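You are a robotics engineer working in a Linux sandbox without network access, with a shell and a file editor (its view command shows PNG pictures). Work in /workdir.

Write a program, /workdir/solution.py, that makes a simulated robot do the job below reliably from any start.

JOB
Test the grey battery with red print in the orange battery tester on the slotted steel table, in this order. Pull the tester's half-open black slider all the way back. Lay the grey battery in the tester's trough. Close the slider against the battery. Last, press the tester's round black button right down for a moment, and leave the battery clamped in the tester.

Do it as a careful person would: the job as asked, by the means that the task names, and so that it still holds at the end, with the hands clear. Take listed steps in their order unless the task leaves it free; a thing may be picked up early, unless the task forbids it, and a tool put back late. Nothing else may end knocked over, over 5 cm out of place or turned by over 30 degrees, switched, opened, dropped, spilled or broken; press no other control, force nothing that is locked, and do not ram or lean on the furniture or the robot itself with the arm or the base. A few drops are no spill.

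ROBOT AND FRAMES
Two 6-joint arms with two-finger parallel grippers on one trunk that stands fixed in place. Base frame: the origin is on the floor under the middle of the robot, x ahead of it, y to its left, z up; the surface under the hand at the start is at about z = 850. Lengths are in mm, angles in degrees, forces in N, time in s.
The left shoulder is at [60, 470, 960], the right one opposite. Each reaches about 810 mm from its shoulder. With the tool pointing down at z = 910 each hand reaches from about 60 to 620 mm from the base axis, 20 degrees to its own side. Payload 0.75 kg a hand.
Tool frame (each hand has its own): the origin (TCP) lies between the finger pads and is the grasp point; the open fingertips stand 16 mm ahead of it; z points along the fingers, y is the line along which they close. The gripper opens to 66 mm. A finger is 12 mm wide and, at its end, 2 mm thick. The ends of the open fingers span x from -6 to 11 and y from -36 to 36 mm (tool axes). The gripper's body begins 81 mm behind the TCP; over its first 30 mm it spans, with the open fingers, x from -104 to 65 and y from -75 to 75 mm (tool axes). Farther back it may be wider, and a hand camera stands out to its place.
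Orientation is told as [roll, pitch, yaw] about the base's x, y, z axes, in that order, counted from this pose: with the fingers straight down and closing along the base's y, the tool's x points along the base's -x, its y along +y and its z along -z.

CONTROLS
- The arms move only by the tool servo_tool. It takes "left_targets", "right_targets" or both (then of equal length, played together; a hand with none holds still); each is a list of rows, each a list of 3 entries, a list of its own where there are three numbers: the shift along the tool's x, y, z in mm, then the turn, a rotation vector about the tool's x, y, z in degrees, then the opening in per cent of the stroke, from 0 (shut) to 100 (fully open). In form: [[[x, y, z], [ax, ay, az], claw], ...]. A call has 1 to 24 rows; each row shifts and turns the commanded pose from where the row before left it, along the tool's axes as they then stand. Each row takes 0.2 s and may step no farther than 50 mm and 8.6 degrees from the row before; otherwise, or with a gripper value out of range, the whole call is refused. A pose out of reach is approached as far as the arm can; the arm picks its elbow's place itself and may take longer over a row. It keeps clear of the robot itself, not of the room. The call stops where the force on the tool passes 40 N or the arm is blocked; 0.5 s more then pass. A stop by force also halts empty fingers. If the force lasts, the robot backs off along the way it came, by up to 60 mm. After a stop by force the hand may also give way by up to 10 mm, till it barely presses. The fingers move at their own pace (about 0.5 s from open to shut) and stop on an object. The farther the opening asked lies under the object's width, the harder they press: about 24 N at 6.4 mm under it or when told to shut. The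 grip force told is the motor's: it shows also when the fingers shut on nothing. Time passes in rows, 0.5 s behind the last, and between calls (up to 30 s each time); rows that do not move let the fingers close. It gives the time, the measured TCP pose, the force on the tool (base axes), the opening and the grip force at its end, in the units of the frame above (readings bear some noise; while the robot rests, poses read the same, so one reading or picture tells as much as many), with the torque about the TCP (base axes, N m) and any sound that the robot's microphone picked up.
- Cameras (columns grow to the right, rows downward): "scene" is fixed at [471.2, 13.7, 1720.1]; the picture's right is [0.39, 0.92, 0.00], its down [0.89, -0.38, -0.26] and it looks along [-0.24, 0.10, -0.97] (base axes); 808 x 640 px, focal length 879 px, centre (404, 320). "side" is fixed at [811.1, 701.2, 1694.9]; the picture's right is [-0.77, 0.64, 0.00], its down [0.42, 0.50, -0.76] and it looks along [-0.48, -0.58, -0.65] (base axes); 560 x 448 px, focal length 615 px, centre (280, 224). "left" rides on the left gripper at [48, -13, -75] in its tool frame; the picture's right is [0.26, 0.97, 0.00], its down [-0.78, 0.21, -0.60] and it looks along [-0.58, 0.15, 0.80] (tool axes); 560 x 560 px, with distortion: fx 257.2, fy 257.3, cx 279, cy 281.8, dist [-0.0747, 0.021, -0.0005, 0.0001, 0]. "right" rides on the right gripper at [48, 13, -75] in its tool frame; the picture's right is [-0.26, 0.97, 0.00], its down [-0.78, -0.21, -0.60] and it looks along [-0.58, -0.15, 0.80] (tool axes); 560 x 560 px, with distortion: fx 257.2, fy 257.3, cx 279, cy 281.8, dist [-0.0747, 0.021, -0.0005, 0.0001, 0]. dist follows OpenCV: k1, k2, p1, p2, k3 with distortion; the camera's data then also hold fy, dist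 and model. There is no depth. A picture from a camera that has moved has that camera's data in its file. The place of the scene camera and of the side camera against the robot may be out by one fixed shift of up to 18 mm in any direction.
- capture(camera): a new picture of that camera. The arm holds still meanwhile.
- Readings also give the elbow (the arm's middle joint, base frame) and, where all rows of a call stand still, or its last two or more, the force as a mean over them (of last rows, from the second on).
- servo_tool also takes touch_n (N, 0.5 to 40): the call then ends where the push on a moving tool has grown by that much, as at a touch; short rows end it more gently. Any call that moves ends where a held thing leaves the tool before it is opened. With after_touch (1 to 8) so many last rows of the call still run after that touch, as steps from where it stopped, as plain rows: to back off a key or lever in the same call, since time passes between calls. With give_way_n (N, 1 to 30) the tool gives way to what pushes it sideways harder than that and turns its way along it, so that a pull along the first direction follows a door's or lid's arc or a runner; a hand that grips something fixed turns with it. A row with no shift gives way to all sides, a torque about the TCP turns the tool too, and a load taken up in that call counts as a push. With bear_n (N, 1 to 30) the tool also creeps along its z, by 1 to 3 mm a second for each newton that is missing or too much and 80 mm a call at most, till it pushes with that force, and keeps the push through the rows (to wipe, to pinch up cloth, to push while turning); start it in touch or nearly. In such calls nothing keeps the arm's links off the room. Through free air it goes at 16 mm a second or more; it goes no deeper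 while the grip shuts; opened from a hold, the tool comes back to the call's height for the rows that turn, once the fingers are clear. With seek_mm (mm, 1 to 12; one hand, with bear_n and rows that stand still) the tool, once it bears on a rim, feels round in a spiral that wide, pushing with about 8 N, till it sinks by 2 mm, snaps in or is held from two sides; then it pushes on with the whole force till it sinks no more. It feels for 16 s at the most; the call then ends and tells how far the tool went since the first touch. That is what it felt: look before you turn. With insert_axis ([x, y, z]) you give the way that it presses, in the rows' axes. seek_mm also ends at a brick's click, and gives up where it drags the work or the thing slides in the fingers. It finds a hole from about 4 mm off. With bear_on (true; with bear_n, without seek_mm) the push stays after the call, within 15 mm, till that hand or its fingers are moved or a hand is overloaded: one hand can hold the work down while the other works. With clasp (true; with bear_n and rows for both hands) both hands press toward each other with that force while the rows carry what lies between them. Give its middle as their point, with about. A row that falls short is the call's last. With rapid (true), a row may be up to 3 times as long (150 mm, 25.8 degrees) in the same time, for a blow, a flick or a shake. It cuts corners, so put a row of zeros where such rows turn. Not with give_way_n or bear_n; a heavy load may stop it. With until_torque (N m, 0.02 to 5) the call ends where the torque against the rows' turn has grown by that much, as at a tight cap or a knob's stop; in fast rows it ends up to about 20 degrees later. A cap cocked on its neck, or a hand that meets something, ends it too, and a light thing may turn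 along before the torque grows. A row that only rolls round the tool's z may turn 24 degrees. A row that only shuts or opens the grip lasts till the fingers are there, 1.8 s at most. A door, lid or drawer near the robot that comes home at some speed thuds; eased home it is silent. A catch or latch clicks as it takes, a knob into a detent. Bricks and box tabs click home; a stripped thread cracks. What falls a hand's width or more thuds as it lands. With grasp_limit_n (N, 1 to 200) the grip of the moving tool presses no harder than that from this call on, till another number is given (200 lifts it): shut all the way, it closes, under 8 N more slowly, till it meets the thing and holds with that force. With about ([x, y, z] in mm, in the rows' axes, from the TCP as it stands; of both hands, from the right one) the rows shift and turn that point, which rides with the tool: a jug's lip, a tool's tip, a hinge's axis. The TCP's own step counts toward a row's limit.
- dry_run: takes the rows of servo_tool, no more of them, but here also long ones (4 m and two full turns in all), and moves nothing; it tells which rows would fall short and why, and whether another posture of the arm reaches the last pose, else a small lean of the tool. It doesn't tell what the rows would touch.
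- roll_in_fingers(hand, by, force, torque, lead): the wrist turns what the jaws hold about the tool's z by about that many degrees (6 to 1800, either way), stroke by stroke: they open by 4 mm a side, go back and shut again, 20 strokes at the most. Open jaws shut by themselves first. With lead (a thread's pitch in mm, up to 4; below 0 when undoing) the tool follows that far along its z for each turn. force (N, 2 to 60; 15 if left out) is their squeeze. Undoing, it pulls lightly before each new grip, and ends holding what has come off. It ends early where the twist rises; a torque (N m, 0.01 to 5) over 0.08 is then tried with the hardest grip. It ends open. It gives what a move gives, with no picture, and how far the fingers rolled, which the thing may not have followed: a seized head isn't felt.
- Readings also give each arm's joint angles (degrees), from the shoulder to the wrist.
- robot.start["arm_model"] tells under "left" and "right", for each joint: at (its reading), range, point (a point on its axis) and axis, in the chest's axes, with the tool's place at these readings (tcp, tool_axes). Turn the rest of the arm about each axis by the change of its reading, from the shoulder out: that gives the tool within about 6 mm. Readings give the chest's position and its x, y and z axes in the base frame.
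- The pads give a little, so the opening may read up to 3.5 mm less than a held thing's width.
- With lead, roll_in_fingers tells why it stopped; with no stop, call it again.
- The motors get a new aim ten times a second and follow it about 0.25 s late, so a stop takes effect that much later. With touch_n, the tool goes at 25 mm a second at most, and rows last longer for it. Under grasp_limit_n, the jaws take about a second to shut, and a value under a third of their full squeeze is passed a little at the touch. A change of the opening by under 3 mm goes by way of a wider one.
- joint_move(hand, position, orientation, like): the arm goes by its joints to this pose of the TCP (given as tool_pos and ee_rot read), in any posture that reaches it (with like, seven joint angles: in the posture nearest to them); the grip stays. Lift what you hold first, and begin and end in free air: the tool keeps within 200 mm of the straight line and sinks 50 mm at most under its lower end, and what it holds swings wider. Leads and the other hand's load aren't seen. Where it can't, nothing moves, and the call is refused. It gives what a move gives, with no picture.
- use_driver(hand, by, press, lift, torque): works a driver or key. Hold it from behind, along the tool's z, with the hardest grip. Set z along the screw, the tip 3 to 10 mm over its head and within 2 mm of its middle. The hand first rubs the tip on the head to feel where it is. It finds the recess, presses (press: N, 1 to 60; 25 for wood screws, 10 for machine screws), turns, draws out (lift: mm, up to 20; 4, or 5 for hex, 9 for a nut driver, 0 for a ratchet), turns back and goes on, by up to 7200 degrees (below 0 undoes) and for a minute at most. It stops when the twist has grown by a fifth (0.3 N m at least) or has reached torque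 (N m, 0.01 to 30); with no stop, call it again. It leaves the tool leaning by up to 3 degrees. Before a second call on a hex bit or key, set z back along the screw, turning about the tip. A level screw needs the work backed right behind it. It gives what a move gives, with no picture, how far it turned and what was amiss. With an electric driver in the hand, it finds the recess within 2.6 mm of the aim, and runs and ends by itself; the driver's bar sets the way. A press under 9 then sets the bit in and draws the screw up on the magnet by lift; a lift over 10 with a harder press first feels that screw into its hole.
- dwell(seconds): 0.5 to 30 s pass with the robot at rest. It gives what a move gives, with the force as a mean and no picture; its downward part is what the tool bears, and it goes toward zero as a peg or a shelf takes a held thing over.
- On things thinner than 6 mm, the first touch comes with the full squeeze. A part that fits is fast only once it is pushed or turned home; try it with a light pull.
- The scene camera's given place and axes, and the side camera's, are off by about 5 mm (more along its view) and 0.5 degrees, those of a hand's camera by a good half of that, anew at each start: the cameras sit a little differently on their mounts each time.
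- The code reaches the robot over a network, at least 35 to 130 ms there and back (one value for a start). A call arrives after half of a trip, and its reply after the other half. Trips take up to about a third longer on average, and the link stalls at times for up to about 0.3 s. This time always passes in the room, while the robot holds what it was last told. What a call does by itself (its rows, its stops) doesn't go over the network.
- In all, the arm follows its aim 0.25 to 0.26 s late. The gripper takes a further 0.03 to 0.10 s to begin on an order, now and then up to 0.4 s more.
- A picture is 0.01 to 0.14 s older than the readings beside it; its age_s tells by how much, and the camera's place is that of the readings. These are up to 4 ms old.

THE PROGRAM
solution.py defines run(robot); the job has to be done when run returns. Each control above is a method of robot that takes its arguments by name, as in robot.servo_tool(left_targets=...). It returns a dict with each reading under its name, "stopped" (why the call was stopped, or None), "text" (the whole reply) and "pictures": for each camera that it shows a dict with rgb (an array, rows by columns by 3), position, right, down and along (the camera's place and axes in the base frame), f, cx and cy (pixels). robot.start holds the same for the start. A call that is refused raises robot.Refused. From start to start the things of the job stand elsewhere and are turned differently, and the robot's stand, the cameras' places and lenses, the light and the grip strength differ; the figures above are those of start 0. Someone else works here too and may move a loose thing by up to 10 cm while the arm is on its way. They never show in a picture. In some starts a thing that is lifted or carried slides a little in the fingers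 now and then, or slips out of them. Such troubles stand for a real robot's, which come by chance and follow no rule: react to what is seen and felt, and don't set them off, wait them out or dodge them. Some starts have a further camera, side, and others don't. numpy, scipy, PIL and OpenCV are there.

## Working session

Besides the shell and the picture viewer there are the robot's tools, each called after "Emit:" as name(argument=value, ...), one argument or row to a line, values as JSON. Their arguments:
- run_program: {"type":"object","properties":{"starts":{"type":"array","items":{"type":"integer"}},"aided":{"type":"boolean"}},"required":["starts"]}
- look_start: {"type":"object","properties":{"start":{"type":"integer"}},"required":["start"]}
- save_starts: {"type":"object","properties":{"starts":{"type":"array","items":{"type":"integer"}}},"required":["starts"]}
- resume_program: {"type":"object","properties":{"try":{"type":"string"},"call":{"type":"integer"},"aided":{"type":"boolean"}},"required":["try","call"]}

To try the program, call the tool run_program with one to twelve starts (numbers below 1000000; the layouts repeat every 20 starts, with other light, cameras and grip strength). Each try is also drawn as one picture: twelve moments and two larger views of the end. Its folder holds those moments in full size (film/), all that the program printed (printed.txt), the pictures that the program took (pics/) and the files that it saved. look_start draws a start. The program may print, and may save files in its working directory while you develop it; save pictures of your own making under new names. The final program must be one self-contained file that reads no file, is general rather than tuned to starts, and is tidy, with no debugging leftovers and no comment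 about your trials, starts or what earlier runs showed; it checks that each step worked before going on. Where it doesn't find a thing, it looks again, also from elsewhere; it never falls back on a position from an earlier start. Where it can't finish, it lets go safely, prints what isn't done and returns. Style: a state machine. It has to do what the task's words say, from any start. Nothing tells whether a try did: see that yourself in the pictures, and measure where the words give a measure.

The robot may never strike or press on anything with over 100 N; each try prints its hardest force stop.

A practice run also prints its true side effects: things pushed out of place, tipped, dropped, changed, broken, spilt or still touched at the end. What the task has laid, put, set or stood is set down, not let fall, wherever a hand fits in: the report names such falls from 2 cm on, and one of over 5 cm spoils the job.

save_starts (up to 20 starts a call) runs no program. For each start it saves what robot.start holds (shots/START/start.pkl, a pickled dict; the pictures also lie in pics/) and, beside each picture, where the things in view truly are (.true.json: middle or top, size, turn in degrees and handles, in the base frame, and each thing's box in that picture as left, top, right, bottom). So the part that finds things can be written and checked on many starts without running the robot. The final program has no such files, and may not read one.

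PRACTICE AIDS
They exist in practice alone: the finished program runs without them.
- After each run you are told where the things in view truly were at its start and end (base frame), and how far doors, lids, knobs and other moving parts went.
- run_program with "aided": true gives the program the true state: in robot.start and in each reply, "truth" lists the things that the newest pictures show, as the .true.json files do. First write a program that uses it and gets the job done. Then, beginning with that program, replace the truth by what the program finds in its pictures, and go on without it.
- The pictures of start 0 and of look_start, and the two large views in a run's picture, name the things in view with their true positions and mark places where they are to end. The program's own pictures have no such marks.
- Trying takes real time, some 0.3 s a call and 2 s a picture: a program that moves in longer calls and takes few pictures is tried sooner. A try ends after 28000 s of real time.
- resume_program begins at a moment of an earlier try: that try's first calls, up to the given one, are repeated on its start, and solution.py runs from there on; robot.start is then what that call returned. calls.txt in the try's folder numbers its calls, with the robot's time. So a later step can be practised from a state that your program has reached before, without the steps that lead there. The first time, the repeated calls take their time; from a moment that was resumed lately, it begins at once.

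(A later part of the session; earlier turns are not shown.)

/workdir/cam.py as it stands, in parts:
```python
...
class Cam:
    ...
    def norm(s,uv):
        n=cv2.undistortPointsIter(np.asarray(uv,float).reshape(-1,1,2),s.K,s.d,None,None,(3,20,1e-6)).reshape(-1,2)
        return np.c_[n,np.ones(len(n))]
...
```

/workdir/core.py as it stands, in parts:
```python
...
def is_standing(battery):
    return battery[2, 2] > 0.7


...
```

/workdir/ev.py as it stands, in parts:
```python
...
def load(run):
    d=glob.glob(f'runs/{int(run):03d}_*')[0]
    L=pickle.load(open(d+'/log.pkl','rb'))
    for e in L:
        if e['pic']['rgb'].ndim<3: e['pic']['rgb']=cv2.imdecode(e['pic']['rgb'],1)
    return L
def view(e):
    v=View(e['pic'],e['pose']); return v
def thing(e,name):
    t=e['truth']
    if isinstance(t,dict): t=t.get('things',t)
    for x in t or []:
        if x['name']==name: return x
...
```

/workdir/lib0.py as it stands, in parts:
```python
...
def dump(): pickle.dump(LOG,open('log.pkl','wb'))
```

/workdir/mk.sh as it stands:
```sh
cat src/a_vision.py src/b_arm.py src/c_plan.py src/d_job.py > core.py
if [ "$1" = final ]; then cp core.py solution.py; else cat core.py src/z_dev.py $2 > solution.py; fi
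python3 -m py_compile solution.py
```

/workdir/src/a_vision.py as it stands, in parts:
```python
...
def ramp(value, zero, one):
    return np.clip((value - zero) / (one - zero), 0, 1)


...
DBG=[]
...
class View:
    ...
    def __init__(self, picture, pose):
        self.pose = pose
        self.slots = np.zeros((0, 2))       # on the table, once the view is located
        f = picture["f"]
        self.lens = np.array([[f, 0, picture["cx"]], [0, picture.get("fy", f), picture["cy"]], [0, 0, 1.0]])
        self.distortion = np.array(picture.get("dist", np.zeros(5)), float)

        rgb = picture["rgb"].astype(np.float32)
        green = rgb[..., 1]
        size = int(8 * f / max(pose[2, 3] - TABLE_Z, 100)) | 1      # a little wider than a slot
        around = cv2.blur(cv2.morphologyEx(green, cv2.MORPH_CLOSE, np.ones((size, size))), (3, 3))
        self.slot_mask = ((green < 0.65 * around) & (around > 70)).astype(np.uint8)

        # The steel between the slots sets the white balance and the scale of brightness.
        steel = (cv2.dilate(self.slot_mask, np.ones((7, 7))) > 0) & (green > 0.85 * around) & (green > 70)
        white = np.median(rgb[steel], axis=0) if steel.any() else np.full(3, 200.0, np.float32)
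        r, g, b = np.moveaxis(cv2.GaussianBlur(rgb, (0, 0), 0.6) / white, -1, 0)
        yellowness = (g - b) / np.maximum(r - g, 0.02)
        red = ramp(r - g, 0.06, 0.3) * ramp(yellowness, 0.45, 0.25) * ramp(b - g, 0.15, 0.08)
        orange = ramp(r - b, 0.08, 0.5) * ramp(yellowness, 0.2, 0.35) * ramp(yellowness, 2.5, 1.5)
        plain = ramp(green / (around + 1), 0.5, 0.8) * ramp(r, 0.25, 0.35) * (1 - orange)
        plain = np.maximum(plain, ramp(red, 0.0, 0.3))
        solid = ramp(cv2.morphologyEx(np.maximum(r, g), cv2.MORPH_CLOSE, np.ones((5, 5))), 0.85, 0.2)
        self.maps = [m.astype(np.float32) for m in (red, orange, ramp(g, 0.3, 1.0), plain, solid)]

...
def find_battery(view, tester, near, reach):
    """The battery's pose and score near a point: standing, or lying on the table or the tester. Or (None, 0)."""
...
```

```bash
cd /workdir && python3 - <<'E'
s=open('src/a_vision.py').read()
s=s.replace("""        yellowness = (g - b) / np.maximum(r - g, 0.02)
        red = ramp(r - g, 0.06, 0.3) * ramp(yellowness, 0.45, 0.25) * ramp(b - g, 0.15, 0.08)
        orange = ramp(r - b, 0.08, 0.5) * ramp(yellowness, 0.2, 0.35) * ramp(yellowness, 2.5, 1.5)
""","""        yellowness = (g - b) / np.maximum(r - g, 0.02)
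        red = ramp(r - g, 0.06, 0.3) * ramp(yellowness, 0.3, 0.15) * ramp(b - g, 0.15, 0.08)
        orange = ramp(r - b, 0.08, 0.5) * ramp(yellowness, 0.15, 0.3) * ramp(yellowness, 2.5, 1.5)
""")
open('src/a_vision.py','w').write(s)
E
sh mk.sh; cat > t8.py <<'E'
from ev import *
import sys, multiprocessing as mp, json
cv2.setNumThreads(1)
def work(d):
    out=[]
    L=pickle.load(open(d+'/log.pkl','rb'))
    T=[e['tester'] for e in L if e['tester'] is not None][3]
    for i,e in enumerate(L):
        if e['truth'] is None or e['grip'] is not None or e['width']<40: continue
        b=thing(e,'zinc carbon battery')
        if e['by'][-1]=='settle' and e['tool'][2,3]<915: continue
        e['pic']['rgb']=cv2.imdecode(e['pic']['rgb'],1); v=view(e)
        cands=[]; f=core.fit_battery
        def g(*a,**k):
            r=f(*a,**k); cands.append((r[0],r[1],core.DBG[-1])); return r
        core.fit_battery=g
        pose,score=core.find_battery(v,T if e['tester'] is None else e['tester'],T[:3,3],600); core.fit_battery=f
        out.append(dict(d=d,i=i,b=b,pose=pose,score=score,cands=cands,eye=v.eye,by=e['by'],hand=e['hand']))
    return out
if __name__=='__main__':
    ds=[d for p in sys.argv[1:] for d in sorted(glob.glob(f'runs/{p}_*'))]
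    with mp.Pool(2) as p: R=sum(p.map(work,ds),[])
    pickle.dump(R,open('v/R.pkl','wb'))
E
cat > t9.py <<'E'
from ev import *
R=pickle.load(open('v/R.pkl','rb'))
hit=miss=0;S=[]
for r in R:
    b=r['b']; ok=b is not None and r['score'] and np.linalg.norm(r['pose'][:3,3]-b['centre'])<24 and is_standing(r['pose'])==(b['tilt']<30)
    if ok: hit+=1; S.append(r['score'])
    elif r['score']:
        best=[c for c in r['cands'] if c[1]==r['score']][0]
        print('FALSE',r['d'][5:],r['i'],r['by'][-2:],r['pose'][:3,3],r['pose'][:3,2],best[2],b and b['centre'],'dist',round(np.linalg.norm(r['pose'][:3,3]-r['eye'])))
    elif b is not None:
        miss+=1
        if r['by'][-1] not in('cruise','settle') or 'pick' in r['by'][-2:]:
            c=[c for c in r['cands'] if np.linalg.norm(c[0][:3,3]-b['centre'])<24]
            if r['by'][-1]!='view_tester' or b['tilt']>30: print('miss',r['d'][5:],r['i'],r['by'][-2:],np.round(b['centre']-r['eye']),c and max(c,key=lambda c:c[2][0])[2])
print(hit,miss,np.percentile(S,[0,5,25,50,100]))
E
time python3 t8.py 007 008; python3 t9.py
```

```text
miss 007_start0 1 ['_dinit', '__init__'] [ 168.  318. -260.] []
miss 007_start3 0 ['_dinit', '__init__'] [  49.   -5. -248.] []
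miss 007_start3 1 ['_dinit', '__init__'] [  57.  270. -257.] []
miss 007_start3 14 ['search_views', 'view_of'] [  93.  368. -183.] []
FALSE 007_start3 23 ['park', 'cruise'] [702.77 -41.38 875.  ] [0. 0. 1.] [0.74 0.27 0.1  0.18 0.12 0.9 ] [413.0, 89.0, 875.0] dist 574
miss 007_start6 0 ['_dinit', '__init__'] [ 122.   29. -255.] [0.76 0.23 0.07 0.13 0.02 0.92]
FALSE 007_start6 40 ['park', 'cruise'] [ 452.34 -126.15  875.  ] [0. 0. 1.] [0.78 0.33 0.18 0.08 0.   0.85] [447.0, -109.0, 885.0] dist 247
miss 007_start7 1 ['_dinit', '__init__'] [  40.  363. -248.] []
FALSE 007_start7 14 ['travel', 'cruise'] [635.32 -51.93 875.  ] [0. 0. 1.] [0.72 0.25 0.06 0.15 0.03 0.88] [346.0, 98.0, 875.0] dist 394
miss 008_start1 0 ['_dinit', '__init__'] [ 252.   95. -306.] [0.79 0.24 0.04 0.15 0.   0.97]
miss 008_start1 1 ['_dinit', '__init__'] [ 203.  321. -244.] []
FALSE 008_start1 25 ['travel', 'cruise'] [389.42 100.73 875.  ] [0. 0. 1.] [1.3  0.74 0.03 0.06 0.01 0.92] [378.0, 123.0, 875.0] dist 237
FALSE 008_start1 26 ['g', 'pick'] [399.25  90.65 875.  ] [0. 0. 1.] [1.29 0.66 0.   0.01 0.   0.94] [378.0, 123.0, 875.0] dist 157
FALSE 008_start1 27 ['g', 'pick'] [399.31  90.72 875.  ] [0. 0. 1.] [1.34 0.7  0.01 0.02 0.   0.95] [378.0, 123.0, 875.0] dist 154
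FALSE 008_start1 28 ['pick', 'settle'] [399.15  90.65 875.  ] [0. 0. 1.] [1.33 0.7  0.01 0.   0.   0.94] [378.0, 123.0, 875.0] dist 143
miss 008_start10 0 ['_dinit', '__init__'] [  82.  112. -292.] [0.71 0.15 0.13 0.01 0.02 0.93]
miss 008_start10 1 ['_dinit', '__init__'] [  42.  357. -304.] []
miss 008_start11 1 ['_dinit', '__init__'] [ 136.  435. -275.] []
FALSE 008_start11 24 ['park', 'cruise'] [ 659.58 -127.67  875.  ] [0. 0. 1.] [0.71 0.29 0.14 0.17 0.18 0.93] [384.0, 70.0, 875.0] dist 614
miss 008_start2 1 ['_dinit', '__init__'] [ 148.  344. -244.] []
miss 008_start5 1 ['_dinit', '__init__'] [ 170.  348. -242.] []
miss 008_start8 1 ['_dinit', '__init__'] [  27.  372. -273.] []
miss 008_start9 1 ['_dinit', '__init__'] [  82.  401. -281.] []
159 155 [0.83 0.87 1.08 1.2  1.6 ]
real	0m35.676s
user	1m6.668s
sys	0m1.142s
```

```bash
cd /workdir && grep -v '^$' runs/008_start1/printed.txt | grep -v '  grip' | grep 'right\|==\|tester' | sed 's/array//g; s/  */ /g' | cut -c1-165 | head -75
```

```text
 look#1 right ok=True jump [ 8.5 -7.71 -1.84] 8.4 shift [ 8.5 -7.71 -1.84] cal True ([476.0, 173.0, 875.0], 0) 13.0
== find_tester
 > find_tester (([401.79, -21. ]), 0.0) [([0.78, 0.3 ])]
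== inspect
 move right to [ 354. -134. 1024.] by [ 26.3 25.5 -25.5] off [0.7 0.4 0.1] 0.2 F [-1.2 -0.3 4.3] |4| w 66.2 q [47. 14. 79. 7. 82. 79.]
 look#4 right ok=True jump [-2.01 -1.03 -2.58] 0.4 shift [ 6.49 -8.74 -4.42] cal True ([476.0, 173.0, 875.0], 0) 13.0
 move right to [ 380. -109. 999.] by [ 29. 27. -22.8] off [-0.1 -0.4 -0.5] 0.3 F [-8.1 -7.5 -0.3] |11| w 66.2 q [ 44. 18. 78. 14. 74. 106.]
 look#5 right ok=True jump [-3.02 -0.42 -2.86] 0.4 shift [ 3.46 -9.16 -7.29] cal True ([476.0, 173.0, 875.0], 0) 13.0
 move right to [407. -83. 973.] by [ 29.3 25.6 -23.1] off [-1.1 -0.4 -1. ] 0.2 F [-9.3 -7.5 -1.3] |12| w 66.2 q [ 41. 24. 75. 22. 68. 132.]
 look#6 right ok=True jump [-3.92 0.54 -3.25] 0.3 shift [ -0.45 -8.62 -10.54] cal True ([476.0, 173.0, 875.0], 0) 13.0
 > find_tester (([381.33, -41.61]), -0.1) [([0.93, 0.7 ])]
== open_slider
 move right to [394. -73. 932.] by [-10.8 8.4 -38.8] off [-0.7 -0.4 -0.8] 0.4 F [2.2 1. 6.9] |7| w 47.7 q [ 43. 26. 80. 23. 61. 130.]
 look#7 right ok=True jump [-1.31 -0.11 0.44] 0.8 shift [ -1.77 -8.72 -10.09] cal True ([476.0, 173.0, 875.0], 0) 13.0
 > find_tester (([381.41, -41.61]), 0.2) [([0.89, 0.68])]
 move right to [394. -73. 907.] by [ 0.6 -0.2 -26.2] off [ 0.7 -0.4 -0.5] 0.3 F [3.8 1.2 5.4] |7| w 47.7 q [ 43. 27. 83. 24. 57. 130.]
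 look#8 right ok=True jump [-0.82 -0.03 0.06] 0.4 shift [ -2.58 -8.75 -10.04] cal True ([476.0, 173.0, 875.0], 0) 13.0
 move right to [394. -73. 902.] by [ 1.9 0.1 -3.6] off [ 1.8 -1.2 -3.7] 0.4 F [-3.7 -2.5 8.7] |10| w 24.4 q [ 43. 27. 83. 24. 57. 130.]
 move right to [394. -96. 902.] by [ 1.7 -23.5 -3.6] off [ 1.8 -4.9 -3.8] 0.7 F [14. 14.8 0.1] |20| w 24.4 q [ 41. 25. 87. 25. 56. 127.]
 move right to [395. -95. 965.] by [ 0. 0. 59.5] off [0.9 1.1 3.5] 0.5 F [-0.3 -0.5 -9. ] |9| w 44.4 q [ 41. 22. 81. 23. 65. 131.]
== inspect
 move right to [ 386. -104. 973.] by [-8. -8.1 11.5] off [-0. 0.4 0.6] 0.2 F [14.1 13.6 0.1] |20| w 44.4 q [ 41. 19. 83. 22. 66. 132.]
 look#9 right ok=True jump [ 2.14 -0.61 -0.36] 0.9 shift [ -0.44 -9.36 -10.39] cal True ([476.0, 173.0, 875.0], 0) 30.0
 > find_tester (([379.22, -42.71]), -0.5) [([0.95, 0.72])]
== find_battery
 > find_tester (([391.88, -30.99]), -0.1) [([0.93, 0.56])]
 > find_tester (([401.79, -21. ]), 0.0) [([0.78, 0.3 ])]
== pick
 move right to [ 364. -196. 998.] by [-24.9 -91. 26. ] off [-0.8 1.4 -1.4] 0.6 F [14.5 10.6 1.5] |18| w 44.4 q [35. 6. 94. 18. 73. 91.]
 look#10 right ok=True jump [ 3.86 -2.15 2.32] 1.1 shift [ 3.42 -11.51 -8.07] cal True ([476.0, 173.0, 875.0], 0) 30.0
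 move right to [ 339. -287. 1024.] by [-29.6 -87.3 22.3] off [-0. 1.7 -2.7] 0.6 F [12.4 7.6 2. ] |15| w 44.4 q [ 28. -6. 103. 13. 81. 49.]
 look#11 right ok=True jump [ 2.61 -1.45 2.2 ] 1.2 shift [ 6.02 -12.96 -5.87] cal True ([476.0, 173.0, 875.0], 0) 30.0
 move right to [ 314. -378. 1050.] by [-27.5 -87.7 21.1] off [ 0.7 0.9 -2. ] 0.6 F [12.3 4.9 4.5] |14| w 44.4 q [ 17. -17. 108. 7. 90. 3.]
== hand_over
== find_battery
 > plan ('right', 35, 32, 0.55, None)
== pick
 move right to [ 321. -256. 1031.] by [ 10.7 124. -22. ] off [0.7 0.7 1.7] 0.4 F [-7.2 -8.2 -3.8] |12| w 66.0 q [ 40. -13. 110. 3. 68. 23.]
 look#23 right ok=True jump [1.67 3.62 4.04] 1.2 shift [ 7.69 -9.34 -1.83] cal True ([378.0, 123.0, 875.0], 0) 30.0
 move right to [ 332. -132. 1009.] by [ 9.8 120.9 -24.4] off [0.2 0. 1.3] 0.3 F [ -7.7 -11.4 -2.7] |14| w 66.0 q [ 56. -0. 104. -9. 50. 42.]
 look#24 right ok=True jump [-3.99 7.14 3.35] 1.8 shift [ 3.7 -2.2 1.52] cal True ([378.0, 123.0, 875.0], 0) 30.0
 move right to [342. -8. 987.] by [ 14.9 116.8 -24.1] off [ 0.8 -0.7 2.1] 0.4 F [ -6. -14.2 -1.8] |16| w 66.0 q [ 66. 17. 90. -29. 43. 63.]
 look#25 right ok=True jump [ 3.05 -4.73 3.64] 0.7 shift [ 6.75 -6.94 5.16] cal True ([378.0, 123.0, 875.0], 0) 30.0
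 move right to [353. 116. 965.] by [ 8.5 127.9 -23.6] off [0.2 0.3 4.1] 0.6 F [ -5.6 -23.6 -1.5] |24| w 66.0 q [ 74. 41. 61. -47. 47. 75.]
 look#26 right ok=True jump [ 2.98 -8.63 3.87] 1.1 shift [ 9.73 -15.57 9.02] cal True ([378.0, 123.0, 875.0], 0) 30.0
 > plan ('right', 35, 19, 1.3, None)
== pick
 move right to [370. 81. 965.] by [ 14.1 -26.8 -0.1] off [ 3.7 -2.6 0.8] 0.8 F [ -6.8 -23.6 -1.3] |25| w 66.0 q [ 74. 43. 58. -48. 57. 82.]
 look#27 right ok=True jump [ 2.48 -0.01 2.4 ] 0.5 shift [ 12.21 -15.58 11.42] cal True ([378.0, 123.0, 875.0], 0) 30.0
 move right to [370. 81. 949.] by [ 1.3 -2.3 -17.6] off [ 0.3 -1. 0.4] 0.2 F [0.3 3.4 5.6] |7| w 66.0 q [ 74. 43. 60. -50. 55. 85.]
 look#28 right ok=True jump [-0.82 0.87 -0.23] 0.3 shift [ 11.39 -14.71 11.19] cal True ([378.0, 123.0, 875.0], 0) 30.0
 move right to [393. 89. 884.] by [ 24.4 6.3 -62.8] off [ 1.5 -0.7 0.3] 0.4 F [ -7.9 -20.6 2.8] |22| w 49.7 q [ 72. 51. 58. -53. 50. 89.]
 look#29 right ok=True jump [-1.25 1.72 -0.66] 0.7 shift [ 10.14 -12.99 10.53] cal True ([378.0, 123.0, 875.0], 0) 30.0
 move right to [393. 89. 884.] by [ 2.8 -2.4 1. ] off [ 0.8 -1.5 0.8] 0.2 F [ -7.2 -22. 2.2] |23| w 49.7 q [ 71. 52. 57. -54. 50. 90.]
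 look#30 right ok=True jump [0.08 0.12 0.11] 0.1 shift [ 10.21 -12.87 10.64] cal True ([378.0, 123.0, 875.0], 0) 30.0
 move right to [394. 90. 965.] by [ 0. 0. 81.1] off [-0.5 1. 12.9] 0.9 F [ 0.2 -0.9 -9.6] |10| w 24.6 q [ 71. 48. 51. -48. 58. 80.]
== lay
 move right to [392. 41. 957.] by [ -2.7 -48.5 5.2] off [ 1.3 -0.4 4.5] 0.5 F [ 9.4 24. -1.1] |26| w 24.6 q [ 66. 36. 68. -32. 50. 98.]
 look#31 right ok=True jump [-4.6 5.29 -4.08] 0.3 shift [ 5.61 -7.58 6.55] cal True ([378.0, 72.0, 939.0], 27) 30.0
 move right to [389. -8. 963.] by [ 3.1 -54.3 13.7] off [ 1.1 -0.4 -0.3] 0.3 F [ 8.6 15.5 -3.1] |18| w 24.6 q [ 58. 26. 78. -11. 49. 107.]
 look#32 right ok=True jump [ 3.5 -4.39 -5.78] 0.4 shift [ 9.11 -11.97 0.78] cal True ([382.0, 16.0, 947.0], 51) 30.0
 move right to [386. -56. 968.] by [ -5.2 -44.6 10.6] off [-0.8 -1.7 -2.2] 0.6 F [11.8 17. -0.9] |21| w 24.6 q [ 51. 21. 83. 9. 53. 118.]
 look#33 right ok=True jump [ 1.03 -4.02 -5.69] 0.2 shift [ 10.14 -15.99 -4.91] cal True ([377.0, -30.0, 955.0], 69) 30.0
 move right to [ 384. -105. 973.] by [ -4.6 -46. 8.7] off [ 0. -0.8 -2.7] 0.5 F [13.1 14.3 0. ] |19| w 24.6 q [ 42. 18. 85. 23. 64. 132.]
 look#34 right ok=True jump [-0.48 -3.86 -5.47] 0.5 shift [ 9.66 -19.86 -10.38] cal True ([372.0, -79.0, 962.0], 75) 30.0
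 > find_tester None [([0.45, 0.46])]
 > find_tester None [([0.49, 0.18])]
 move right to [ 369. -109. 980.] by [-13.7 -0.7 9.9] off [-1.1 1.2 -2.5] 0.5 F [14.3 12.8 2.9] |19| w 24.6 q [ 45. 13. 90. 20. 60. 100.]
 look#35 right ok=True jump [1.42 0.98 1.34] 0.2 shift [ 11.09 -18.88 -9.05] cal True ([359.0, -80.0, 975.0], 71) 30.0
 move right to [ 356. -109. 990.] by [-16.2 -0.4 6.2] off [-0.6 0.5 -1.4] 0.5 F [13.6 13.2 2.2] |19| w 24.6 q [48. 9. 94. 16. 56. 68.]
 look#36 right ok=True jump [0.41 1.58 2.44] 0.2 shift [ 11.49 -17.3 -6.6 ] cal True ([343.0, -82.0, 984.0], 57) 30.0
 move right to [ 342. -110. 1000.] by [-14.6 -1.7 6.2] off [-0.2 0.9 -2.2] 0.2 F [12.6 13.6 3. ] |19| w 24.6 q [51. 5. 98. 11. 52. 37.]
 look#37 right ok=True jump [0.31 1.74 1.61] 0.2 shift [ 11.8 -15.55 -5. ] cal True ([329.0, -85.0, 993.0], 39) 30.0
 move right to [ 328. -111. 1010.] by [-14.2 -1.4 6.2] off [-0.3 -0. -1.5] 0.2 F [10.1 13.2 3.1] |17| w 24.6 q [ 54. 1. 101. 5. 49. 6.]
 look#38 right ok=True jump [-0.17 1.22 2.14] 0.2 shift [ 11.64 -14.34 -2.86] cal True ([318.0, -87.0, 1003.0], 27) 30.0
```

```bash
cd /workdir && ls && wc -l src/*.py && cat mk.sh && cat src/a_vision.py
```

```text
__pycache__
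bat0.py
cam.py
core.py
e1.py
e2.py
ev.py
fing.py
geo.py
lat.py
lib0.py
mk.sh
mont.py
pics
runs
sheet.py
shots
show.sh
solution.py
src
src_v1
start0
summ.py
t1.py
t2.py
t3.py
t4.py
t5.py
t6.py
t7.py
t8.py
t9.py
t_maps.py
t_plan.py
t_vis.py
tab.py
tips.py
v
  487 src/a_vision.py
  198 src/b_arm.py
  150 src/c_plan.py
  346 src/d_job.py
   67 src/z_dev.py
 1248 total
cat src/a_vision.py src/b_arm.py src/c_plan.py src/d_job.py > core.py
if [ "$1" = final ]; then cp core.py solution.py; else cat core.py src/z_dev.py $2 > solution.py; fi
python3 -m py_compile solution.py
"""Test the grey battery with red print in the orange battery tester.

The joints are soft and their readings are some degrees out, so all fine moves
are closed over the hand cameras: the table's slots tell where a camera truly
is, and the outline of the fingers tells where it sits on its hand.

Lengths are in mm, angles in degrees. A pose is a 4 x 4 matrix in the base frame.
"""
import collections
import enum
import itertools
from dataclasses import dataclass

import cv2
import numpy as np
from scipy.optimize import least_squares
from scipy.spatial import cKDTree
from scipy.spatial.transform import Rotation

TABLE_Z = 850.0
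ROW_PITCH, SLOT_PITCH = 10.185, 20.683      # every other row is staggered by half a slot

# Tester frame: origin on the table under its middle, y along the trough
# towards the fixed (minus) contact, z up.
TESTER_HALF = np.array([42.5, 60.0])
DECK_Z = 22.0
TROUGH_X, CONTACT_Y = 12.5, 45.0
SLIDER_SHUT_Y, SLIDER_TRAVEL, SLIDER_TOP, SLIDER_WIDTH = -12.0, 30.0, 58.0, 24.0
BUTTON = np.array([-25.5, -35.0, 29.5])     # middle of its top
BUTTON_TRAVEL = 3.0
DISPLAY_MIDDLE, DISPLAY_HALF = np.array([-25.5, 23.0]), np.array([12.5, 28.5])

# Battery frame: origin in its middle, z towards the plus end with the red band.
RADIUS, HALF_LENGTH = 13.0, 25.0
BAND_FROM, BAND_TO = 15.0, 23.0

# Tool frame: the outline of an open finger as the hand camera sees it, each
# edge with a direction into the finger, and the middle of the fingers' ends.
STROKE = 66.0
FINGER_EDGES = (((-0.7, 33.0, 16.0), (-22.0, 38.7, -45.0), (1, 0, 0)),
                ((8.8, 36.2, 16.0), (16.4, 50.5, -20.0), (-1, 0, 0)),
                ((-0.7, 33.0, 16.0), (8.8, 33.0, 16.0), (0, 0, -1)))
TIP = np.array([4.0, 0.0, 16.0])

UP = np.array([0.0, 0.0, 1.0])
FINGERS_DOWN = np.diag([-1.0, 1.0, -1.0])


# ---------------------------------------------------------------- geometry

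def turn(vector):
    """Rotation matrix of a rotation vector."""
    return cv2.Rodrigues(np.radians(np.asarray(vector, float)))[0]


def turn_vector(matrix):
    return Rotation.from_matrix(matrix).as_rotvec(degrees=True)


def make_pose(point=(0, 0, 0), axes=None):
    pose = np.eye(4)
    pose[:3, 3] = point
    if axes is not None:
        pose[:3, :3] = axes
    return pose


def shifted(pose, by):
    return make_pose(pose[:3, 3] + by, pose[:3, :3])


def apply(pose, points):
    return np.asarray(points, float) @ pose[:3, :3].T + pose[:3, 3]


def distance(pose, other):
    return np.linalg.norm(pose[:3, 3] - other[:3, 3])


def angle_between(pose, other):
    return np.linalg.norm(turn_vector(pose[:3, :3] @ other[:3, :3].T))


def unit(vector):
    return vector / np.maximum(np.linalg.norm(vector, axis=-1, keepdims=True), 1e-9)


def azimuth(vector):
    return np.degrees(np.arctan2(vector[1], vector[0]))


def wrapped(angle):
    return (angle + 180) % 360 - 180


def grid(*axes):
    return np.stack(np.meshgrid(*axes, indexing="ij"), -1).reshape(-1, len(axes)).astype(float)


def span(reach, step):
    return np.arange(-reach, reach + step / 2, step)


def ramp(value, zero, one):
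    return np.clip((value - zero) / (one - zero), 0, 1)


def box_distance(points, half):
    """Signed distance from a rectangle about the origin, negative inside."""
    return (np.abs(points) - half).max(-1)


# ---------------------------------------------------------------- pictures

RED, ORANGE, LIGHT, PLAIN, SOLID = range(5)
DBG=[]


def camera_pose(picture):
    axes = np.array([picture["right"], picture["down"], picture["along"]], float).T
    return make_pose(picture["position"], Rotation.from_matrix(axes).as_matrix())


class View:
    """A picture, the pose of its camera and the feature maps that patterns are matched on."""

    def __init__(self, picture, pose):
        self.pose = pose
        self.slots = np.zeros((0, 2))       # on the table, once the view is located
        f = picture["f"]
        self.lens = np.array([[f, 0, picture["cx"]], [0, picture.get("fy", f), picture["cy"]], [0, 0, 1.0]])
        self.distortion = np.array(picture.get("dist", np.zeros(5)), float)

        rgb = picture["rgb"].astype(np.float32)
        green = rgb[..., 1]
        size = int(8 * f / max(pose[2, 3] - TABLE_Z, 100)) | 1      # a little wider than a slot
        around = cv2.blur(cv2.morphologyEx(green, cv2.MORPH_CLOSE, np.ones((size, size))), (3, 3))
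        self.slot_mask = ((green < 0.65 * around) & (around > 70)).astype(np.uint8)

        # The steel between the slots sets the white balance and the scale of brightness.
        steel = (cv2.dilate(self.slot_mask, np.ones((7, 7))) > 0) & (green > 0.85 * around) & (green > 70)
        white = np.median(rgb[steel], axis=0) if steel.any() else np.full(3, 200.0, np.float32)
        r, g, b = np.moveaxis(cv2.GaussianBlur(rgb, (0, 0), 0.6) / white, -1, 0)
        yellowness = (g - b) / np.maximum(r - g, 0.02)
        red = ramp(r - g, 0.06, 0.3) * ramp(yellowness, 0.3, 0.15) * ramp(b - g, 0.15, 0.08)
        orange = ramp(r - b, 0.08, 0.5) * ramp(yellowness, 0.15, 0.3) * ramp(yellowness, 2.5, 1.5)
        plain = ramp(green / (around + 1), 0.5, 0.8) * ramp(r, 0.25, 0.35) * (1 - orange)
        plain = np.maximum(plain, ramp(red, 0.0, 0.3))
        solid = ramp(cv2.morphologyEx(np.maximum(r, g), cv2.MORPH_CLOSE, np.ones((5, 5))), 0.85, 0.2)
        self.maps = [m.astype(np.float32) for m in (red, orange, ramp(g, 0.3, 1.0), plain, solid)]

    @property
    def eye(self):
        return self.pose[:3, 3]

    @property
    def located(self):
        return len(self.slots) > 0

    def project(self, points):
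        local = (points - self.eye) @ self.pose[:3, :3]
        depth = np.maximum(local[..., 2], 1e-3)
        x, y = np.clip(local[..., 0] / depth, -3, 3), np.clip(local[..., 1] / depth, -3, 3)
        k1, k2, p1, p2, k3 = self.distortion
        rr = x * x + y * y
        gain = 1 + rr * (k1 + rr * (k2 + rr * k3))
        u = x * gain + 2 * p1 * x * y + p2 * (rr + 2 * x * x)
        v = y * gain + 2 * p2 * x * y + p1 * (rr + 2 * y * y)
        return u * self.lens[0, 0] + self.lens[0, 2], v * self.lens[1, 1] + self.lens[1, 2]

    def rays(self, pixels):
        flat = cv2.undistortPoints(np.asarray(pixels, float).reshape(-1, 1, 2), self.lens, self.distortion)
        return np.c_[flat.reshape(-1, 2), np.ones(len(flat))] @ self.pose[:3, :3].T

    def on_level(self, pixel, z):
        """The point at height z that a pixel shows, or None where it looks past that level."""
        ray = self.rays(pixel)[0]
        reach = (z - self.eye[2]) / ray[2] if abs(ray[2]) > 0.03 else -1
        return self.eye + reach * ray if reach > 0 else None

    def sample(self, feature, points):
        """A feature map at points given as an array of poses by points by 3."""
        u, v = self.project(points)
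        return cv2.remap(self.maps[feature], u.astype(np.float32), v.astype(np.float32), cv2.INTER_LINEAR)

    def blobs(self, feature, level, min_pixels):
        """The middle pixel and the size of each blob of a feature, the largest first."""
        _, _, stats, middles = cv2.connectedComponentsWithStats((self.maps[feature] > level).astype(np.uint8))
        return [(middles[i], stats[i, 4]) for i in 1 + np.argsort(-stats[1:, 4]) if stats[i, 4] >= min_pixels]

    def slot_rays(self):
        """Rays to the dark blobs that have the size of a slot."""
        _, _, stats, middles = cv2.connectedComponentsWithStats(self.slot_mask, connectivity=4)
        rays = self.rays(middles)
        steep = np.maximum(-rays[:, 2], 1e-3)
        area = stats[:, 4] * ((self.eye[2] - TABLE_Z) / self.lens[0, 0]) ** 2 / steep ** 3
        rows, columns = self.slot_mask.shape
        whole = (stats[:, :2].min(1) > 0) & (stats[:, 0] + stats[:, 2] < columns) & (stats[:, 1] + stats[:, 3] < rows)
        return rays[whole & (steep > 0.2) & (stats[:, 4] >= 8) & (area > 22) & (area < 130)]


class Table:
    """The slot pattern: locates cameras over it and notes where it was seen bare."""

    def __init__(self, view):
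        self.anchor = None
        self.bare = np.zeros((0, 2))
        slots = self._hits(view.slot_rays(), view.eye, np.zeros(4))
        angles = np.radians(np.arange(-90.0, 90.0))
        fit = np.zeros(len(angles))
        if len(slots) > 1:
            steps = np.diff(slots[cKDTree(slots).query_pairs(30, output_type="ndarray")], axis=1)[:, 0]
            fit = np.cos(2 * np.pi / ROW_PITCH * steps @ [np.cos(angles), np.sin(angles)]).sum(0)
        self.axes = turn(UP * np.degrees(angles[fit.argmax()]))[:2, :2]

    @staticmethod
    def _hits(rays, eye, error):
        """Where rays meet the table, with the camera turned by error[:3] and raised by error[3]."""
        rays = rays @ turn(error[:3]).T
        return eye[:2] + rays[:, :2] * ((TABLE_Z - eye[2] - error[3]) / rays[:, 2:])

    def _nearest_node(self, offsets):
        across, along = np.moveaxis(offsets @ self.axes, -1, 0)
        nodes = []
        for row in (np.floor(across / ROW_PITCH), np.floor(across / ROW_PITCH) + 1):
            column = np.round(along / SLOT_PITCH - row / 2) + row / 2
            nodes.append(np.stack([row * ROW_PITCH, column * SLOT_PITCH], -1) @ self.axes.T)
        first, second = (np.linalg.norm(node - offsets, axis=-1, keepdims=True) for node in nodes)
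        return np.where(first < second, *nodes)

    def _grow(self, rays, eye, seed, apart):
        """Fit the camera's error and a slot's place to ever wider rings of slots about that one."""
        x = np.r_[np.zeros(4), seed]
        for radius in (18, 28, 40, 60, 90, 130, 200, 400):
            hits = self._hits(rays, eye, x)
            nodes = self._nearest_node(hits - x[4:])
            near = (apart < radius) & (np.linalg.norm(hits - x[4:] - nodes, axis=1) < (4 if radius < 50 else 2))
            weight = 300 / np.hypot(np.linalg.norm(hits[near] - eye[:2], axis=1), eye[2] - TABLE_Z)

            def misfit(x):
                off = self._hits(rays[near], eye, x) - x[4:] - nodes[near]
                return np.r_[(off * weight[:, None]).ravel(), x[:3] / 3.5, x[3] / 8]

            x = least_squares(misfit, x, loss="soft_l1", max_nfev=8).x
        hits = self._hits(rays, eye, x) - x[4:]
        return x, hits[np.linalg.norm(hits - self._nearest_node(hits), axis=1) < 1.0] + x[4:]

    def locate(self, view):
        """Correct the view's pose. Along the table it goes to the nearest place that fits the slots."""
        rays, eye = view.slot_rays(), view.eye
        if len(rays) < 25:
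            return view
        hits = self._hits(rays, eye, np.zeros(4))
        apart = np.linalg.norm(hits[:, None] - hits, axis=2)
        seeds = np.flatnonzero((apart < 28).sum(1) >= 8)
        seeds = seeds[np.argsort(np.linalg.norm(hits[seeds] - eye[:2], axis=1))]
        error, slots = None, ()
        for seed in seeds[:48:6]:
            x, fitting = self._grow(rays, eye, hits[seed], apart[seed])
            if len(fitting) > len(slots):
                error, slots = x, fitting
            if len(slots) > 0.7 * len(rays):
                break
        if len(slots) < max(25, 0.5 * len(rays)):
            return view
        if self.anchor is None:
            self.anchor = error[4:]
        offset = error[4:] - self.anchor
        shift = self._nearest_node(offset) - offset
        view.pose = make_pose(eye + np.r_[shift, error[3]], turn(error[:3]) @ view.pose[:3, :3])
        view.slots = slots + shift
        return view

    def note_bare(self, slots):
        self.bare = np.unique(np.vstack([self.bare, np.round(slots / 4) * 4]), axis=0)

    def gap(self, points):
        """How far each point lies from table that was seen bare."""
        return cKDTree(self.bare).query(points[..., :2])[0]


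# ---------------------------------------------------------------- finding things

def match(view, pattern, poses):
    """Score of a pattern, a list of (feature, weight, points), at each of some poses."""
    score = np.zeros(len(poses))
    for feature, weight, points in pattern:
        if len(points):
            placed = points @ poses[:, :3, :3].transpose(0, 2, 1) + poses[:, None, :3, 3]
            score += weight * view.sample(feature, placed).mean(1)
    return score


def search(view, pattern, pose_of, candidates, steps, rounds=5):
    """The best of the candidate parameters, refined on ever finer grids. Returns them and their score."""
    offsets = grid(*[(-1, -0.5, 0, 0.5, 1)] * len(steps)) * steps
    candidates = np.asarray(candidates, float)
    for _ in range(rounds + 1):
        scores = match(view, pattern, pose_of(candidates))
        best = candidates[scores.argmax()]
        candidates, offsets = best + offsets, offsets * 0.55
    return best, scores.max()


def shift_poses(shifts):
    poses = np.tile(np.eye(4), (len(shifts), 1, 1))
    poses[:, :3, 3] = shifts
    return poses


def level_poses(params, z):
    """Poses at height z from rows of x, y and yaw."""
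    poses = shift_poses(np.c_[params[:, :2], np.full(len(params), z)])
    poses[:, :3, :3] = Rotation.from_rotvec(params[:, 2:] * UP, degrees=True).as_matrix()
    return poses


def at_height(points, z):
    return np.c_[points, np.full(len(points), z)]


def find_camera_shift(view):
    """How far a hand camera sits from its told place, from the open fingers in a view in the tool frame."""
    def outline(widths):
        inside, outside = [], []
        for side, (start, end, inward) in itertools.product((-1, 1), FINGER_EDGES):
            start, end = np.array([start, end]) * [1, side, 1]
            points = np.linspace(start, end, int(np.linalg.norm(end - start) / 2) + 2)[1:-1]
            normals = unit(np.cross(points - view.eye, end - start))
            normals *= np.sign(normals @ inward)[:, None] * np.linalg.norm(points - view.eye, axis=1)[:, None] / 100
            inside += [points + width * normals for width in widths]
            outside += [points - width * normals for width in widths]
        return [(SOLID, 1, np.vstack(inside)), (SOLID, -1, np.vstack(outside))]

    shift, _ = search(view, outline((1.0, 2.5)), shift_poses, grid(span(10, 2), span(8, 2), span(12, 2)), (2, 2, 2), 2)
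    shift, score = search(view, outline((0.4, 0.9)), shift_poses, [shift], (1.2, 1.2, 1.2))
    return -shift if score > 0.3 else None


def tester_pattern(width, step):
    """Orange deck against the display and the button's ring, in a strip along their edges."""
    points = grid(span(TESTER_HALF[0] + width, step), span(TESTER_HALF[1] + width, step))
    from_marks = np.minimum(box_distance(points - DISPLAY_MIDDLE, DISPLAY_HALF),
                            np.linalg.norm(points - BUTTON[:2], axis=1) - 10.5)
    on_deck = box_distance(points, TESTER_HALF) < -1.5
    return [(ORANGE, 1, at_height(points[on_deck & (from_marks > 0) & (from_marks < width)], DECK_Z + 0.5)),
            (ORANGE, -1, at_height(points[(from_marks < 0) & (from_marks > -width)], DECK_Z + 0.5))]


TESTER_ROUGH, TESTER_FINE = tester_pattern(12, 4.3), tester_pattern(1.6, 0.83)


def find_tester(view, near=None):
    """The tester's pose, or None. With near, it is sought about that pose only."""
    def pose_of(params):
        return level_poses(params, TABLE_Z)

    if near is None:
        middles = [view.on_level(pixel, TABLE_Z + DECK_Z) for pixel, _ in view.blobs(ORANGE, 0.5, 150)[:2]]
        guesses = [np.r_[middle[:2], 0] + grid(span(30, 6), span(30, 6), np.arange(0, 360, 12))
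                   for middle in middles if middle is not None]
    else:
        guesses = [np.r_[near[:2, 3], azimuth(near[:2, 0])] + grid(span(24, 4), span(24, 4), span(6, 6))]
    for candidates in guesses:
        params, rough = search(view, TESTER_ROUGH, pose_of, candidates, (4, 4, 6), 2)
        params, fine = search(view, TESTER_FINE, pose_of, params + grid(span(3, 1), span(3, 1), span(4, 2)), (1, 1, 1.5))
        DBG.append((round(rough,2),round(fine,2)))
        if rough > 0.5 and fine > 0.25:
            return pose_of(params[None])[0]
    return None


def find_slider(view, tester):
    """How far the slider is open, from the white cross on its black top, or None."""
    points = grid(span(9, 0.5), span(4.5, 0.5))
    cross = np.minimum(box_distance(points, [3.5, 1.0]), box_distance(points, [1.0, 3.5])) <= 0
    pattern = [(LIGHT, 1, at_height(points[cross], 0)), (LIGHT, -1, at_height(points[~cross], 0)),
               (ORANGE, -1, at_height(points, 0))]

    def pose_of(params):
        return tester @ shift_poses(at_height(params * [1, -1] + [TROUGH_X, SLIDER_SHUT_Y], SLIDER_TOP))

    params, score = search(view, pattern, pose_of, grid(span(2, 1), np.arange(-4, SLIDER_TRAVEL + 5)), (0.7, 0.7), 3)
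    return params[1] if score > 0.2 else None


def battery_pattern(eye):
    """The battery as seen from a point in its own frame: a red band on a plain body."""
    facing = np.arctan2(eye[1], eye[0])
    limb = np.arccos(RADIUS / max(np.hypot(eye[0], eye[1]), RADIUS + 0.5))

    def mantle(start, end, step):
        across, along = grid(np.linspace(-0.97, 0.97, 17), np.arange(start + step / 2, end, step)).T
        angle = facing + np.arcsin(across * np.sin(limb))
        return np.c_[RADIUS * np.cos(angle), RADIUS * np.sin(angle), along]

    def beside(start, end, step):
        side, out, along = grid((-1, 1), (0.5, 1.5, 2.5), np.arange(start + step / 2, end, step)).T
        angle = facing + side * limb
        return np.c_[(RADIUS + out) * np.cos(angle), (RADIUS + out) * np.sin(angle), along]

    body = mantle(-HALF_LENGTH + 1, BAND_FROM, 2)
    return [(RED, 1.0, mantle(BAND_FROM, BAND_TO, 1)),
            (RED, -0.45, mantle(BAND_FROM - 3, BAND_FROM, 1)),
            (RED, -0.45, mantle(BAND_TO, BAND_TO + 3, 1)),
            (RED, -0.3, beside(BAND_FROM, BAND_TO, 1)),
            (PLAIN, 0.8, body),
            (PLAIN, -0.15, beside(-HALF_LENGTH, BAND_FROM, 1))]


def fit_battery(view, pose_of, candidate_sets, steps):
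    """The best pose of a family and its score, which is 0 unless the picture shows the battery there."""
    def pattern_at(params):
        return battery_pattern(apply(np.linalg.inv(pose_of(params[None])[0]), view.eye))

    params, _ = max((search(view, pattern_at(candidates.mean(0)), pose_of, candidates, steps, 0)
                     for candidates in candidate_sets), key=lambda found: found[1])
    for scale in (1.0, 0.4):
        pattern = pattern_at(params)
        params, score = search(view, pattern, pose_of, [params], scale * np.array(steps), 3)
    pose = pose_of(params[None])
    band, below, above, beside, body, _ = (match(view, [(feature, 1, points)], pose)[0] for feature, _, points in pattern)
    DBG.append(np.array([score,band,below,above,beside,body]))
    shown = band > 0.25 and max(below, above, beside) < 0.75 * band and body > 0.85
    return pose[0], score if shown else 0.0


LYING = make_pose(axes=turn([0, 90, 0]))    # the battery's z along x, its x down


def find_battery(view, tester, near, reach):
    """The battery's pose and score near a point: standing, or lying on the table or the tester. Or (None, 0)."""
    band_middle = (BAND_FROM + BAND_TO) / 2

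    def standing(params):
        return shift_poses(at_height(params, TABLE_Z + HALF_LENGTH))

    def lying(z):
        return lambda params: level_poses(params, z) @ LYING @ make_pose(-UP * band_middle)

    def band_at(pixel, pixels, height):
        point = view.on_level(pixel, TABLE_Z + height)
        if point is None or np.linalg.norm(point[:2] - near[:2]) > reach:
            return None
        area = pixels * (np.linalg.norm(point - view.eye) / view.lens[0, 0]) ** 2
        return point if 20 < area < 900 else None

    found = [(None, 0.0)]
    for pixel, pixels in view.blobs(RED, 0.3, 6):
        band = band_at(pixel, pixels, HALF_LENGTH + band_middle)
        if band is not None:
            middle = band[:2] + 0.8 * RADIUS * unit(band[:2] - view.eye[:2])
            found.append(fit_battery(view, standing, [middle + grid(span(12, 2), span(12, 2))], (2, 2)))
        for floor in (0.0, DECK_Z):
            band = band_at(pixel, pixels, floor + RADIUS)
            if band is None:
                continue
            from_tester = box_distance(apply(np.linalg.inv(tester), band)[:2], TESTER_HALF)
            if (from_tester < 15) if floor else (from_tester > -15):
                band -= 0.8 * RADIUS * unit(band - view.eye) * [-1, -1, 0]
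                around = grid(span(8, 4), span(8, 4), span(15, 15))
                found.append(fit_battery(view, lying(band[2]), [np.r_[band[:2], yaw] + around for yaw in range(0, 360, 45)], (4, 4, 10)))
        if len(found) > 12:
            break
    return max(found, key=lambda pair: pair[1])


def find_laid_battery(view, tester):
    """How far the battery in the trough is from the fixed contact, or None unless it lies there, plus end to the slider."""
    def pose_of(params):
        places = np.c_[params[:, 0] + TROUGH_X, CONTACT_Y - HALF_LENGTH - params[:, 1], params[:, 2] - 90]
        return tester @ level_poses(places, DECK_Z + RADIUS) @ LYING

    pose, score = fit_battery(view, pose_of, [grid(span(2, 2), np.arange(-2, 34, 2), [0])], (1, 1.5, 2))
    return CONTACT_Y - HALF_LENGTH - apply(np.linalg.inv(tester), pose[:3, 3])[1] if score else None


def find_held_battery(view, tool, grip):
    """The battery's pose in the tool frame, about the grip that is expected, or None."""
    def pose_of(params):
        slid = shift_poses(params[:, [0, 0, 1]] * [1, 0, 1])
        slid[:, :3, :3] = Rotation.from_rotvec(params[:, 2:] * [0, 1, 0], degrees=True).as_matrix()
        return tool @ grip @ slid

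    around = grid(span(6, 3), span(28, 2), span(8, 8))
    pose, score = fit_battery(view, pose_of, [around + [0, 0, swing] for swing in (0, -24, 24)], (2, 1.5, 6))
    return np.linalg.inv(tool) @ pose if score else None
```

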